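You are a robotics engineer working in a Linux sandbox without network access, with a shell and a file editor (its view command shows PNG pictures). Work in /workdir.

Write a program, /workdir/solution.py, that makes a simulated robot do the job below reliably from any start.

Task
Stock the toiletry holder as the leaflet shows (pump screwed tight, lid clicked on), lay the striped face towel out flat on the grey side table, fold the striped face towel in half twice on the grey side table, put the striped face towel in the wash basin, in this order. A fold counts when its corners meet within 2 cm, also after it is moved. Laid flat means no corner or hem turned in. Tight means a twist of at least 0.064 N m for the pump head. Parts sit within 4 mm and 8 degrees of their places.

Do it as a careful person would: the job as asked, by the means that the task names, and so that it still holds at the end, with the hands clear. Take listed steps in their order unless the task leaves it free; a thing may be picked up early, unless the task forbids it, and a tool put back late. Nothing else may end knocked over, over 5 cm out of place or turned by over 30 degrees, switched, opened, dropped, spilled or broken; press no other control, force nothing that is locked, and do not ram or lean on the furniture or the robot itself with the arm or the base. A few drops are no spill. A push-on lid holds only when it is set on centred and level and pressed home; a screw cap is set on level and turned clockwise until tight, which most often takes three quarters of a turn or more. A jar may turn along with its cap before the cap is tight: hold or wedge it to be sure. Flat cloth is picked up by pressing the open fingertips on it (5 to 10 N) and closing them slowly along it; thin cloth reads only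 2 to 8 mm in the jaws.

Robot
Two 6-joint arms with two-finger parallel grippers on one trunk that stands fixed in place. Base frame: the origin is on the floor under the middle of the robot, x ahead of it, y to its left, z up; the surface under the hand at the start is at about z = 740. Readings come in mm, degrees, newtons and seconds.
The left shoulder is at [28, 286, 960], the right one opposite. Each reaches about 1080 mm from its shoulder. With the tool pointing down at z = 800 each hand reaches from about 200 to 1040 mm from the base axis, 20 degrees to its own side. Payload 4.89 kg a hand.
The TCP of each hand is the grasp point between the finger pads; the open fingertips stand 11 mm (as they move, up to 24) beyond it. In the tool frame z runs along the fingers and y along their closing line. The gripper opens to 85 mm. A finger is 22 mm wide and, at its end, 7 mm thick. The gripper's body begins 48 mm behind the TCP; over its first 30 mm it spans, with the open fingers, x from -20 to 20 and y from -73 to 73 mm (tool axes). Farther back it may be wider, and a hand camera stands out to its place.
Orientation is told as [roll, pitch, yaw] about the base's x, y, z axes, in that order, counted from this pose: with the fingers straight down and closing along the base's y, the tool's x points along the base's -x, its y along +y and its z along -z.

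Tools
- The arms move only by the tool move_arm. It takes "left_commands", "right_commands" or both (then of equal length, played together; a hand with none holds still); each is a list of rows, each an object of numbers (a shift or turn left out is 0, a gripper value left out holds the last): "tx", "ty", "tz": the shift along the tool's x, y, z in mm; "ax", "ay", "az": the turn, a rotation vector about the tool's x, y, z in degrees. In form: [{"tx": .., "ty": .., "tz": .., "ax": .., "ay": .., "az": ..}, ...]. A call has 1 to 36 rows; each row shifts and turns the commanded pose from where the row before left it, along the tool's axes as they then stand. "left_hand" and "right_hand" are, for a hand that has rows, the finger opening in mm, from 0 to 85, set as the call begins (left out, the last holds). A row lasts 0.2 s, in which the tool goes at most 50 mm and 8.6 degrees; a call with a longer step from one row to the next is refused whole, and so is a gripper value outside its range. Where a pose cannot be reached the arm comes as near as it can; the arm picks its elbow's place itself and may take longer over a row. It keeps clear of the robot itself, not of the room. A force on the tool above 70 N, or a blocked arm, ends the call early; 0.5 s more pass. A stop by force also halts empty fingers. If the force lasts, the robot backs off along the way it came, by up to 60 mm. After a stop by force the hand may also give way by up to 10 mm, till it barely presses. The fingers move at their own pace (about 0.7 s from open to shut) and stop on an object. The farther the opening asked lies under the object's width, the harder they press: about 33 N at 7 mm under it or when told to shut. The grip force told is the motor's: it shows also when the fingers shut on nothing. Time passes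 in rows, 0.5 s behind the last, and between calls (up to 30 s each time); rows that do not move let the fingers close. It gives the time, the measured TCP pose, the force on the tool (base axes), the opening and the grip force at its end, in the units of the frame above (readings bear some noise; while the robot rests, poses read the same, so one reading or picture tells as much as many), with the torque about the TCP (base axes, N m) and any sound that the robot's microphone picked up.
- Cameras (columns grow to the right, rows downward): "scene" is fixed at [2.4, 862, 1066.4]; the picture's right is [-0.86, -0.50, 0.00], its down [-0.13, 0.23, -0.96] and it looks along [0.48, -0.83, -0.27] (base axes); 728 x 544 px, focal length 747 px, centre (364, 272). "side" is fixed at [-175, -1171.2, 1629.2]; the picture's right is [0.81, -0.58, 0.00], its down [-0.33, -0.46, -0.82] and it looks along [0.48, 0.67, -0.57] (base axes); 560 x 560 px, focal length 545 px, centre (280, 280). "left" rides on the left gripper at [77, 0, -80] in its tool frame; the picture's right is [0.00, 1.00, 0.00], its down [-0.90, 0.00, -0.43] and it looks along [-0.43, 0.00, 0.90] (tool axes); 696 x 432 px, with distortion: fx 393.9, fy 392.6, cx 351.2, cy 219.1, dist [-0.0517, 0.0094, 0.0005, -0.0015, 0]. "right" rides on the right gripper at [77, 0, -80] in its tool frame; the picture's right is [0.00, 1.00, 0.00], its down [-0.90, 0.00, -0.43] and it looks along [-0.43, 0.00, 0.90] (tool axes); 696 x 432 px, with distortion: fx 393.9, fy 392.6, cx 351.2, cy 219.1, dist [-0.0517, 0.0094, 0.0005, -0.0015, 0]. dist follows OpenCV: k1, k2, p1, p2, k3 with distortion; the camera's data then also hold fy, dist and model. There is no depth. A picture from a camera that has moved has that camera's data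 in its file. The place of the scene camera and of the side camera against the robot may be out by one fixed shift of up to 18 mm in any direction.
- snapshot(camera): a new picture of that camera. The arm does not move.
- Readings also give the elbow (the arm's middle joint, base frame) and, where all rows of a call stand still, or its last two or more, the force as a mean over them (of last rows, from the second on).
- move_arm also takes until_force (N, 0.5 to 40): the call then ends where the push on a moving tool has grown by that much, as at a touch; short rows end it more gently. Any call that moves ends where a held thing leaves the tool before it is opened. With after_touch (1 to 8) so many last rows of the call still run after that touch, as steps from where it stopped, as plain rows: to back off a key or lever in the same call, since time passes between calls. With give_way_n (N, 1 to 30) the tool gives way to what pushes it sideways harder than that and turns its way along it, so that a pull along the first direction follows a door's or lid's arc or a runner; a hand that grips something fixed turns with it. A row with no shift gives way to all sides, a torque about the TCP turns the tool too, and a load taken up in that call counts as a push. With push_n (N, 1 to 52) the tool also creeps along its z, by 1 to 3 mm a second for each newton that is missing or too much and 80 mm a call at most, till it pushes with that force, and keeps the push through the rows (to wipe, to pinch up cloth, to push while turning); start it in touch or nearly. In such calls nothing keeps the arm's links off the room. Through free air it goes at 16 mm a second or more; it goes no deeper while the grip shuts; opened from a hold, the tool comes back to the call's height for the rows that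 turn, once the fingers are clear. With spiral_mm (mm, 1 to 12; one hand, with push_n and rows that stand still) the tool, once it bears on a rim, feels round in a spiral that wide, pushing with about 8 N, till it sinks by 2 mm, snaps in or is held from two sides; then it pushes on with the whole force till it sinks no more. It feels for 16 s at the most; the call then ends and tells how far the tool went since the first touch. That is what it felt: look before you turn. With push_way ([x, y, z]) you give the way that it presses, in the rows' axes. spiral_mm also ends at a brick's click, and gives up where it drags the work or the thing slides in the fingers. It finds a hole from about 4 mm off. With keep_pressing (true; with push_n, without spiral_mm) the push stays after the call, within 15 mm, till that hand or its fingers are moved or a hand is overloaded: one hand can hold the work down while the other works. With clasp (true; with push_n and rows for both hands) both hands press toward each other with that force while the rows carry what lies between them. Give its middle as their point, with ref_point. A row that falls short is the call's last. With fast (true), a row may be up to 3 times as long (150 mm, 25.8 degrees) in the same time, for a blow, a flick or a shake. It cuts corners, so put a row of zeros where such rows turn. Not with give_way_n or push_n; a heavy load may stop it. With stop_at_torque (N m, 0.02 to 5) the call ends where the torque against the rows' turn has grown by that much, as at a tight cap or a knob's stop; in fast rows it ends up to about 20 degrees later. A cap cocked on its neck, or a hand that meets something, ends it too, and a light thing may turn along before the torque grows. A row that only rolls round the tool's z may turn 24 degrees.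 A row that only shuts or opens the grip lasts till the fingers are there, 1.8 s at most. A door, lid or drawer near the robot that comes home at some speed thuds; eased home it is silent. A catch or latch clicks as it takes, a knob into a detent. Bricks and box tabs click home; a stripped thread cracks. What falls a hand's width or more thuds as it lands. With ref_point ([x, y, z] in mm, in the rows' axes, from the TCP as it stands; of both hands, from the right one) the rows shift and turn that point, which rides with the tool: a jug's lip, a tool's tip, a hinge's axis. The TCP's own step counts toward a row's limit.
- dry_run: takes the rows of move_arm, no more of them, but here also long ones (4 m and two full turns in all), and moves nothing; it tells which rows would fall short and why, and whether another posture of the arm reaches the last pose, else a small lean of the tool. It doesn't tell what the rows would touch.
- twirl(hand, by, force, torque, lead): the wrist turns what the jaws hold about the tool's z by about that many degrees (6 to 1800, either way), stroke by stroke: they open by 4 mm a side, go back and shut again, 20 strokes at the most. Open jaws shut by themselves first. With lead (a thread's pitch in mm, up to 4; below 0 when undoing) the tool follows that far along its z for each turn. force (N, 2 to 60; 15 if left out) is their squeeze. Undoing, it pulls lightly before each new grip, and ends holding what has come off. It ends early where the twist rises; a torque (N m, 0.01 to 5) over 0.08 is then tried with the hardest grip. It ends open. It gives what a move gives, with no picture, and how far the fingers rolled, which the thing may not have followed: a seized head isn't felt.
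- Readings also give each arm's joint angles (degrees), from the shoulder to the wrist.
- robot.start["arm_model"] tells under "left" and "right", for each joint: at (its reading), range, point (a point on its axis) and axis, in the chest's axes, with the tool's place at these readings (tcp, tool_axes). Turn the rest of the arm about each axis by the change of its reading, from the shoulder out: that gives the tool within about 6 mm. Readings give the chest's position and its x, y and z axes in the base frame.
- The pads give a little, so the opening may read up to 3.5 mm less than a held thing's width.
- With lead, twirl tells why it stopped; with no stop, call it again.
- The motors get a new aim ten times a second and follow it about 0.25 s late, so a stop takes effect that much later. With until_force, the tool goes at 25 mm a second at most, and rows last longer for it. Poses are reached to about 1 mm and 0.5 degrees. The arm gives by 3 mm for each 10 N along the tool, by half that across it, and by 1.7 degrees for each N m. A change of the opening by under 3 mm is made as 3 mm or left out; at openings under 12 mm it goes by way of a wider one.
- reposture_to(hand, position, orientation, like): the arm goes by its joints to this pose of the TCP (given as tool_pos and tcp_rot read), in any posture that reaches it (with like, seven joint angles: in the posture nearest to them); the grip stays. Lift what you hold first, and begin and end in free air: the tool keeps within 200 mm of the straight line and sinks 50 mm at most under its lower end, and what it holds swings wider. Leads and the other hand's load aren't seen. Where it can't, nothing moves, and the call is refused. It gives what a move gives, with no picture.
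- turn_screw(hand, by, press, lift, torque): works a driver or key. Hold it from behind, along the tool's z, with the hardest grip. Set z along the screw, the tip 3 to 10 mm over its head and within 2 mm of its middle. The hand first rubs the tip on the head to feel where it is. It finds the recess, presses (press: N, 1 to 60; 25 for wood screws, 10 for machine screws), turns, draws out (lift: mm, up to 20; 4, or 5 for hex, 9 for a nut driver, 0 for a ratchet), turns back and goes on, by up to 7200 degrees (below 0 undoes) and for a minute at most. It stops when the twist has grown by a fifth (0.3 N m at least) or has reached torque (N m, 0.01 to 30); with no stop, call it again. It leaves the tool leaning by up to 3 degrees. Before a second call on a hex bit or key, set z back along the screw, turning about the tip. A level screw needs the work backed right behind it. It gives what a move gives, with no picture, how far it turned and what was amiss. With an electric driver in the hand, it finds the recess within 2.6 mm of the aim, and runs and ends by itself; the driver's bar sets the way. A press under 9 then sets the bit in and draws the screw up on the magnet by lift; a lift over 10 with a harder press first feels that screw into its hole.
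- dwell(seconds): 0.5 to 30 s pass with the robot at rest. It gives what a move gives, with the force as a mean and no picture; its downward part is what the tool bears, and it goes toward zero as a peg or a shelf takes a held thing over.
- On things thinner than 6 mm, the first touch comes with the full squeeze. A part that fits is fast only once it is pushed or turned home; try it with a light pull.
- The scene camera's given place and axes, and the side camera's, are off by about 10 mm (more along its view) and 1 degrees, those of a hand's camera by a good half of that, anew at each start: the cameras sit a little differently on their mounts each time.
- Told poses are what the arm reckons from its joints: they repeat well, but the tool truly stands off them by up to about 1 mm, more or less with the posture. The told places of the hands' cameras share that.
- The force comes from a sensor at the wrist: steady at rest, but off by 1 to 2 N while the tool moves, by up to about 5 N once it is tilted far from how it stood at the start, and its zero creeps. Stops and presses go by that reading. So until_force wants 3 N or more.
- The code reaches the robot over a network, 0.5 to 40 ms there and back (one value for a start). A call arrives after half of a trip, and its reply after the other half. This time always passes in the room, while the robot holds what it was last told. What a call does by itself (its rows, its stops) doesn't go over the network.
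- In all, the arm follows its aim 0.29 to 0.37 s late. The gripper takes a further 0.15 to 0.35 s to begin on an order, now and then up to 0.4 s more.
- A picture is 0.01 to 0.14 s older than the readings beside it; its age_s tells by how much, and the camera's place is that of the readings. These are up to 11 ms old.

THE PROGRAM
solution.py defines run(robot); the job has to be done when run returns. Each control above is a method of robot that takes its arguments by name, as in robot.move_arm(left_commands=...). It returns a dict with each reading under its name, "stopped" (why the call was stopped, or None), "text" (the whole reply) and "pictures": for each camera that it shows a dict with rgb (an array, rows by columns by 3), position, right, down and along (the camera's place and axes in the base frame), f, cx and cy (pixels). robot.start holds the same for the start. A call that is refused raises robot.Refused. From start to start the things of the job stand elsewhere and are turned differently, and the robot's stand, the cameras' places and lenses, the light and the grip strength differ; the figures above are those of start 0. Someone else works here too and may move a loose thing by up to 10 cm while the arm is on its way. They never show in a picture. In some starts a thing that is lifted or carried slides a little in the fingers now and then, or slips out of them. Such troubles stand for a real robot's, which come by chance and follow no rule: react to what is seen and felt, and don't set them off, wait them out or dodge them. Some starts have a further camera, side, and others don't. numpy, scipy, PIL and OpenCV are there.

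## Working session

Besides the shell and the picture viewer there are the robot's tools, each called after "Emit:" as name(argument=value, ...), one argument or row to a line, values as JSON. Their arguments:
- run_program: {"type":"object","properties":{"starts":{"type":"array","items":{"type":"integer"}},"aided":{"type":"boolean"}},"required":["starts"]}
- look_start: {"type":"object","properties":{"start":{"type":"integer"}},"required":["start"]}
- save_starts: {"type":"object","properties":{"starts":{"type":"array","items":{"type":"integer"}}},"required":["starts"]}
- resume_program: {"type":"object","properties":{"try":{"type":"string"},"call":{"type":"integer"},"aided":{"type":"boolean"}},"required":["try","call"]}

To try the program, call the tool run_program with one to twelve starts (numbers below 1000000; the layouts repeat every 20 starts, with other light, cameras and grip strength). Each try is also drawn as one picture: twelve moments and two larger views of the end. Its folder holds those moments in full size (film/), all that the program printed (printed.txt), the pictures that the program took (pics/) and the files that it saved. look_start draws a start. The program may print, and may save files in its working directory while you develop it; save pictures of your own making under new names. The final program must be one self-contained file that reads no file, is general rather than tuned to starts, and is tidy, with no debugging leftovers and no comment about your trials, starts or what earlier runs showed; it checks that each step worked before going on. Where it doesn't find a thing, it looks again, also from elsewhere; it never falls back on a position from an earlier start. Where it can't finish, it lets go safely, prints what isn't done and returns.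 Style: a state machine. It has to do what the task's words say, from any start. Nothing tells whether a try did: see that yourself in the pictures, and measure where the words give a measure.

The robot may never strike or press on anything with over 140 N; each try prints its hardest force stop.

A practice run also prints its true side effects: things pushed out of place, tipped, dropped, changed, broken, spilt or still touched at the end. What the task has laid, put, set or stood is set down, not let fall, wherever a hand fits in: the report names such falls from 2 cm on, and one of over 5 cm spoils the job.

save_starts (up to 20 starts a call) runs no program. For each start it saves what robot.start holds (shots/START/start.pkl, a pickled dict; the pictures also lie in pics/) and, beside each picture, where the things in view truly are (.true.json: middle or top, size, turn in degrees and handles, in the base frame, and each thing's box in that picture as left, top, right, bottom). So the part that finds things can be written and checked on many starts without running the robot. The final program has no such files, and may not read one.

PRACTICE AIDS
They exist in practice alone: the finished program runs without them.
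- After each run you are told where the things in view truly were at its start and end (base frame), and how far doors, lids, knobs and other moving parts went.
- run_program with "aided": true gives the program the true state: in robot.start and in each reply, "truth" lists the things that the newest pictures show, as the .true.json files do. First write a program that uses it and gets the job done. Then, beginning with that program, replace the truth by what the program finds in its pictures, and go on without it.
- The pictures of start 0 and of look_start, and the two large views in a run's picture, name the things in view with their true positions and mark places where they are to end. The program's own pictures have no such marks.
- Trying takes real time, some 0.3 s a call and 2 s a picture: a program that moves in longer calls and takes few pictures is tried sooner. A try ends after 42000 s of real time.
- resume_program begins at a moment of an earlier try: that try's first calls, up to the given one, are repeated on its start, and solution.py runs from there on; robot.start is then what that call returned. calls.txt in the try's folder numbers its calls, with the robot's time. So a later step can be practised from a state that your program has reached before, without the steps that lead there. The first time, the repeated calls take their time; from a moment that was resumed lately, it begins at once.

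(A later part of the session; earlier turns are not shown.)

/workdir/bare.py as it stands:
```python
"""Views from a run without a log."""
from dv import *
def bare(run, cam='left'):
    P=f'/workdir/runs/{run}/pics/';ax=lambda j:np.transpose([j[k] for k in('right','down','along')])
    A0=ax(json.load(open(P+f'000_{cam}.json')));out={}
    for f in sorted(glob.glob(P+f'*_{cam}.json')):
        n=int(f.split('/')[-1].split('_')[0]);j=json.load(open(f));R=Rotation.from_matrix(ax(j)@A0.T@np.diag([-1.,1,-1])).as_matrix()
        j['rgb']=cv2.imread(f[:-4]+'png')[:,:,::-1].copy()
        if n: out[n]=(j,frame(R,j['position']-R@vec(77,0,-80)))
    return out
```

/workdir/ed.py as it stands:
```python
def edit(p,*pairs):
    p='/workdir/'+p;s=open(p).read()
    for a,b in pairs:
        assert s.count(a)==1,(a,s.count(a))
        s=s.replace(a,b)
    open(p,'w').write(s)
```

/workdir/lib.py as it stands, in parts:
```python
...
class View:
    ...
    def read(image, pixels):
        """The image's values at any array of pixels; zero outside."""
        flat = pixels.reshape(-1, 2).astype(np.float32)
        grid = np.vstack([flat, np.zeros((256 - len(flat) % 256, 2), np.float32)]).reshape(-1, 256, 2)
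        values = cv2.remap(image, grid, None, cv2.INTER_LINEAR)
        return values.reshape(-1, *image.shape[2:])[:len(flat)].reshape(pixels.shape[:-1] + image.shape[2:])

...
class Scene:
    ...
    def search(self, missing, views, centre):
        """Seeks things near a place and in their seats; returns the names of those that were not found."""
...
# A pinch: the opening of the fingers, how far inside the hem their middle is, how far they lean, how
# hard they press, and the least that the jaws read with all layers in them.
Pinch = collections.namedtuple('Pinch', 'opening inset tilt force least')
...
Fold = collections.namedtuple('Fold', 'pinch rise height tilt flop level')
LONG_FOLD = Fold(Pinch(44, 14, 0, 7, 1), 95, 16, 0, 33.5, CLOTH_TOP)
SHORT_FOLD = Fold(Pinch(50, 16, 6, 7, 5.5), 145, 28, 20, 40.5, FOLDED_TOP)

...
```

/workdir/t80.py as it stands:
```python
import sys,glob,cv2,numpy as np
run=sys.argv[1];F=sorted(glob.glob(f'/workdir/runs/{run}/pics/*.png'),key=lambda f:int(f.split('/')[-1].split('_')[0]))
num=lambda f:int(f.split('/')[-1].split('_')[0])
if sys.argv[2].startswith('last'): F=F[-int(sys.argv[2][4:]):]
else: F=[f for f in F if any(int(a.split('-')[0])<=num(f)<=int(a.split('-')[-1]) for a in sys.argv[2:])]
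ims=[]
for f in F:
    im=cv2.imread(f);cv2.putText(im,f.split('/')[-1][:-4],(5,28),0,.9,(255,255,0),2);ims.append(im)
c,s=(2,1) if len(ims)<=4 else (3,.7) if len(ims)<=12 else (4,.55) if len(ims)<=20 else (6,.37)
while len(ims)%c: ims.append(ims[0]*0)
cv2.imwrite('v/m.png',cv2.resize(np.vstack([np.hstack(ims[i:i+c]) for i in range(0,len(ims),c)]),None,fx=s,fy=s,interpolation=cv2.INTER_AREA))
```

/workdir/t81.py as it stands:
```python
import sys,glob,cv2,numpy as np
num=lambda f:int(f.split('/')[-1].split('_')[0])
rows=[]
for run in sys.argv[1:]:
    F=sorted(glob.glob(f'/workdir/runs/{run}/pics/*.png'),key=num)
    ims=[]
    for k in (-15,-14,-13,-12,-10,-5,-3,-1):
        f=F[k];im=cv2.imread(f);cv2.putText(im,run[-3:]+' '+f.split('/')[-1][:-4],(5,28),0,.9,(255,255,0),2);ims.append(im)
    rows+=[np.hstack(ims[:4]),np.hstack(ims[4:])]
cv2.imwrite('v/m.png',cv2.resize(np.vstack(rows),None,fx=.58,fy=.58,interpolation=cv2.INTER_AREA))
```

View /workdir/v/m.png

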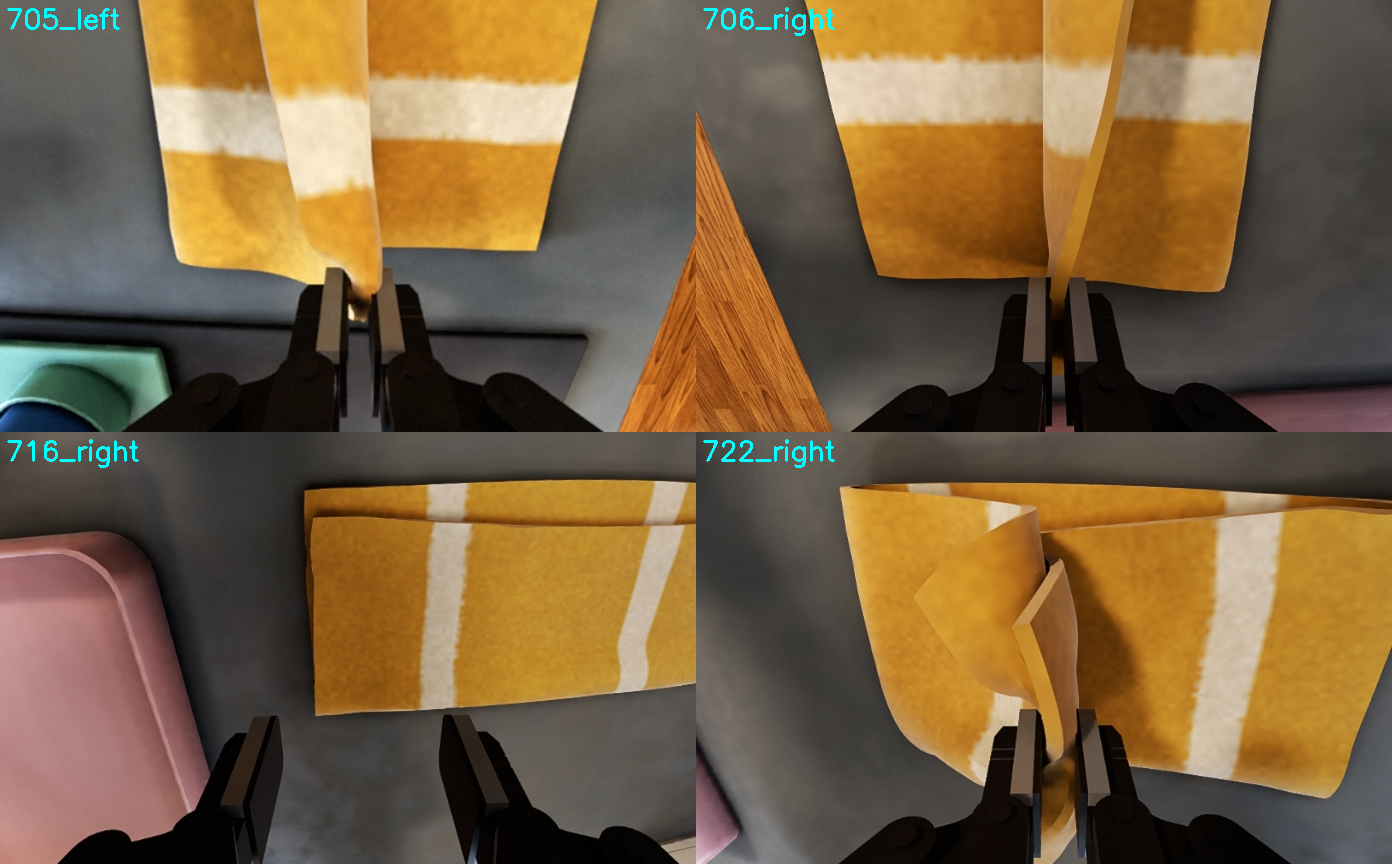

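```bash
cd /workdir && python3 - <<'EOF'
import glob,re
for f in sorted(glob.glob('runs/03[0-9]_*/notes.txt')):
    t=open(f).read()
    for blk in re.split(r'\n(?===)',t):
        if blk.startswith('== fold_long'):
            w=re.search(r'pinched \[\(([\d.]+), \[(.*?)\]\), \(([\d.]+), \[(.*?)\]',blk);lg=re.search(r'let go \[\(([\d.]+),.*?\(([\d.]+),',blk);r=re.search(r'>> fold_long (.*?) spread',blk)
            e=''
            if r:
                import numpy as np
                c=np.array([[float(x) for x in p.split(',')] for p in re.findall(r'\((.*?)\)',r.group(1))]);c=c[np.argsort(-c[:,1])]
                for p in (c[:2],c[2:]):
                    p=p[np.argsort(p[:,2])];e+=str((p[1]-p[0])[:2])
            print(f[5:-10].replace('_start','/'),w and (w.group(1),w.group(3)),lg and lg.groups(),e,'!!' in blk and blk.split('!!')[1][:30] or '')
EOF
```

```text
030/61 ('4.0', '4.0') ('4.0', '4.0') [ 6. 12.][ 7. -7.] 
030/62 ('4.0', '4.0') ('4.0', '4.0') [3. 6.][4. 7.] 
030/63 ('4.5', '4.5') ('4.5', '4.5') [5. 0.][ 3. 12.] 
030/65 ('4.3', '4.7') ('4.3', '4.7') [5. 4.][0. 6.] 
030/67 ('4.1', '4.3') ('4.1', '4.1') [3. 2.][6. 4.] 
030/68 ('4.0', '4.5') ('4.0', '4.0') [ 6. 11.][0. 9.] 
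030/69 ('4.4', '6.4') ('4.4', '6.4') [3. 3.][2. 8.] 
030/72 ('4.3', '4.9') ('4.3', '4.9') [4. 7.][0. 7.] 
030/73 ('4.4', '5.2') ('4.4', '4.4') [4. 9.][-3.  6.] 
030/74 ('4.4', '4.4') ('4.4', '4.4') [2. 8.][3. 6.] 
030/74 ('4.8', '4.4') ('4.8', '4.4') [3. 2.][1. 9.] 
030/76 ('4.1', '4.1') ('4.1', '4.1') [4. 1.][ 3. 12.] 
030/77 ('4.4', '4.4') ('4.4', '4.4') [5. 8.][3. 4.] 
034/82 ('4.0', '4.4') ('4.0', '4.0')  
034/83 ('5.0', '5.0') ('5.0', '5.0')  
034/84 ('4.4', '4.8') ('4.4', '4.8')  
034/85 ('4.0', '4.0') ('4.0', '4.0')  
034/86 ('4.5', '6.4') ('4.5', '6.4')  
034/87 ('4.3', '4.7') ('4.3', '4.3')  
034/88 ('3.9', '4.8') ('3.9', '4.5')  
034/89 ('4.0', '4.0') ('4.0', '4.0')  
034/90 ('4.3', '6.5') ('4.3', '6.5')  
034/91 ('4.3', '4.3') ('4.3', '4.3')  
035/100 ('4.9', '4.3') ('4.9', '4.3')  
035/101 ('8.4', '4.3') ('4.3', '4.3')  
035/102 ('4.4', '4.4') ('4.4', '4.4')  
035/103 ('4.4', '5.6') ('4.4', '5.6')  
035/92 ('4.0', '4.3') ('4.0', '4.0')  
035/93 ('4.0', '4.4') ('4.0', '4.4')  
035/94 ('4.4', '4.4') ('4.4', '4.4')  
035/95 ('4.3', '4.1') ('4.3', '3.5')  
035/96 ('4.4', '4.4') ('4.4', '4.4')  
035/97 ('4.3', '4.3') ('4.3', '4.3')  
035/98 ('4.7', '4.4') ('4.7', '4.4')  
035/98 ('4.4', '4.7') ('4.4', '4.4')  
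035/98 ('4.4', '4.4') None   a hand was stopped: out of re
035/98 ('4.4', '4.4') ('4.4', '4.4')  
035/99 ('4.4', '4.4') ('4.4', '4.4')  
037/104 ('4.3', '4.3') ('4.3', '4.3')  
037/105 ('4.4', '4.4') ('4.4', '4.4')  
037/106 ('4.5', '4.5') ('4.5', '4.5')  
037/107 ('4.3', '4.3') ('4.3', '4.3')  
037/108 ('3.9', '3.9') ('3.9', '3.9')  
037/109 ('4.4', '4.4') ('4.4', '4.4')  
037/110 ('4.4', '4.4') ('4.4', '4.4')  
037/111 ('4.4', '5.2') ('4.4', '4.8')  
037/112 ('4.3', '4.3') ('4.3', '4.3')  
037/113 ('4.5', '4.8') ('4.5', '4.5')  
037/118 ('4.4', '4.4') ('4.4', '4.4')  
037/121 ('4.3', '4.3') ('4.3', '4.3')  
039/122 ('4.4', '4.4') ('4.0', '4.0') [3. 2.][ 0. 11.] 
039/123 ('4.1', '4.1') ('4.1', '4.1') [4. 4.][ 0. 10.] 
039/124 ('4.3', '4.3') ('4.3', '4.3') [1. 5.][-1.  8.] 
039/125 ('4.0', '4.0') ('4.0', '4.0') [ 1. -2.][2. 9.] 
039/126 ('4.5', '4.8') ('4.5', '4.5') [ 1. -2.][0. 7.] 
039/127 ('4.1', '4.3') ('4.1', '4.3') [2. 6.][-1.  6.] 
039/129 ('4.6', '4.6') ('4.6', '4.6') [ 0. -1.][1. 7.] 
039/130 ('4.1', '4.8') ('4.1', '4.8') [1. 5.][-3.  7.] 
```

```bash
cd /workdir && grep -h ">> \(finish\|fold_short\)" runs/039_*/notes.txt | cut -c1-170; grep -h "ways" runs/039_*/notes.txt
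```

```text
  >> fold_short w 30.4 mid [344 136 752] -tip [-65  38 -87] | [ 1  4 -3] [0 0 3] [ 2 -6  9] [-2  2 -8] spread 9 19
  >> finish     w 85.2 mid [ 382 -466  754] -tip [-145  -72 -239] | [ 1  0 -2] [-5  2  2] [-1  0  8] [ 4 -2 -8] spread 10 17
  >> fold_short w 29.9 mid [414  37 752] -tip [-65  38 -87] | [ 2  6 -2] [-1 -2  2] [ 1 -6  8] [-1  2 -8] spread 12 18
  >> finish     w 84.8 mid [ 411 -491  758] -tip [-139  -68 -237] | [-2  3 -3] [-3  1  3] [ 0 -4  8] [ 4 -1 -7] spread 7 16
  >> fold_short w 29.7 mid [453  72 751] -tip [-64  39 -87] | [ 2  4 -2] [-3  2  2] [-1 -6  9] [ 1  0 -8] spread 10 18
  >> finish     w 85.3 mid [ 539 -504  755] -tip [-143  -73 -239] | [-5  2 -3] [-3 -1  2] [ 1 -3  8] [ 8  3 -8] spread 13 18
  >> fold_short w 30.0 mid [426 179 752] -tip [-65  39 -87] | [ 0  2 -3] [2 1 3] [ 0 -6  9] [-2  3 -8] spread 9 19
  >> finish     w 85.2 mid [ 416 -384  757] -tip [-143  -70 -237] | [ 1  0 -3] [-6  4  3] [ 1 -4  9] [ 5  0 -9] spread 12 19
  >> fold_short w 30.0 mid [422 195 752] -tip [-65  36 -85] | [ 0  3 -2] [-1 -2  2] [ 0 -7  8] [ 1  6 -8] spread 13 21
  >> finish     w 85.2 mid [ 400 -391  758] -tip [-147  -79 -237] | [ 0 -1 -3] [0 1 2] [ 6 -1  8] [-6  0 -8] spread 13 21
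  >> fold_short w 29.5 mid [423  98 752] -tip [-65  38 -86] | [ 2  4 -2] [-1  4  2] [ 0 -8  8] [ 0  0 -8] spread 12 18
  >> finish     w 85.3 mid [ 453 -485  757] -tip [-141  -69 -238] | [-6  1 -3] [-5  2  3] [ 5 -4 11] [  6   0 -10] spread 12 21
  >> fold_short w 29.6 mid [405 181 752] -tip [-64  39 -86] | [ 0  2 -3] [-1  1  3] [-1 -6  8] [ 1  3 -9] spread 9 19
  >> finish     w 85.1 mid [ 464 -394  755] -tip [-146  -77 -239] | [ 0  0 -2] [-2  2  3] [ 4 -2  8] [ 0  1 -8] spread 7 17
  >> fold_short w 30.0 mid [422 195 753] -tip [-65  38 -85] | [ 0  4 -3] [0 3 3] [ 0 -6  8] [ 0  0 -9] spread 10 18
  >> finish     w 85.2 mid [ 441 -377  756] -tip [-145  -73 -238] | [-3  0 -4] [-5  2  2] [ 2 -2 10] [ 6 -1 -8] spread 11 18
  ways [np.float64(0.0), np.float64(0.0), np.float64(0.0), np.float64(0.0), np.float64(0.0), np.float64(0.0), np.float64(0.0), np.float64(0.0)]
  ways [np.float64(0.0), np.float64(0.0), np.float64(0.0), np.float64(0.0), np.float64(0.0), np.float64(0.0), np.float64(0.0), np.float64(0.0)]
  ways [np.float64(0.0), np.float64(0.0), np.float64(0.0), np.float64(0.0), np.float64(0.0), np.float64(0.0), np.float64(0.0), np.float64(0.0)]
  ways [np.float64(0.0), np.float64(0.0), np.float64(0.0), np.float64(0.0), np.float64(0.0), np.float64(0.0), np.float64(0.0), np.float64(0.0)]
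  ways [np.float64(0.0), np.float64(0.0), np.float64(0.0), np.float64(0.0), np.float64(0.0), np.float64(0.0), np.float64(0.0), np.float64(0.0)]
  ways [np.float64(0.0), np.float64(0.0), np.float64(0.0), np.float64(0.0), np.float64(0.0), np.float64(0.0), np.float64(0.0), np.float64(0.0)]
  ways [np.float64(0.0), np.float64(0.0), np.float64(0.0), np.float64(0.0), np.float64(0.0), np.float64(0.0), np.float64(0.0), np.float64(0.0)]
  ways [np.float64(0.0), np.float64(0.0), np.float64(0.0), np.float64(0.0), np.float64(0.0), np.float64(0.0), np.float64(0.0), np.float64(0.0)]
```

```bash
cd /workdir && python3 - <<'EOF'
from ed import edit
edit('prog/70_towel.py',("LONG_FOLD = Fold(Pinch(44, 14, 0, 7, 1),","LONG_FOLD = Fold(Pinch(44, 14, 0, 7, 3.2),"),("145, 28, 20, 40.5,","145, 28, 20, 41.5,"),
("# hard they press, and the least that the jaws read with all layers in them.","# hard they press, and the least that the jaws read with as much cloth in them as the pinch needs."))
EOF
cat prog/*.py > lib.py; python3 final.py && python3 -c "import solution" && cp solution.py final_v2.py && diff final_v1.py final_v2.py
```

```text
2308 lines
1259a1260,1265
>     def take_out(self, name):
>         """Drops a part's pose and returns it. Neither the part nor what is on it counts as seated then."""
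>         for part in (name, *self.riders(name)):
>             self.seated.pop(part, None)
>         return self.poses.pop(name, None)
> 
1263c1269
<             del self.poses[name]
---
>             self.take_out(name)
1334c1340,1343
<         """Finds the holder and all parts; returns the names of those that were not found."""
---
>         """Finds the holder and all parts; returns the names of those that were not found.
> 
>         A seated part is largely hidden by the part that sits on it, and is judged by that one.
>         """
1344c1353
<                 self.poses.pop(name, None)
---
>                 self.forget(name)
1345a1355,1356
>             elif SEATS[name].parent in self.seated and self.near_seat(name):
>                 self.seat(name, self.poses[name])
1576,1577c1587
<         scene.seated.pop(name, None)
<         self.grasp = grasp._replace(tool=inverse(scene.poses.pop(name)) @ self.origin)
---
>         self.grasp = grasp._replace(tool=inverse(scene.take_out(name)) @ self.origin)
1782c1792
< # hard they press, and the least that the jaws read with all layers in them.
---
> # hard they press, and the least that the jaws read with as much cloth in them as the pinch needs.
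1790,1791c1800,1801
< LONG_FOLD = Fold(Pinch(44, 14, 0, 7, 1), 95, 16, 0, 33.5, CLOTH_TOP)
< SHORT_FOLD = Fold(Pinch(50, 16, 6, 7, 5.5), 145, 28, 20, 40.5, FOLDED_TOP)
---
> LONG_FOLD = Fold(Pinch(44, 14, 0, 7, 3.2), 95, 16, 0, 33.5, CLOTH_TOP)
> SHORT_FOLD = Fold(Pinch(50, 16, 6, 7, 5.5), 145, 28, 20, 41.5, FOLDED_TOP)
```

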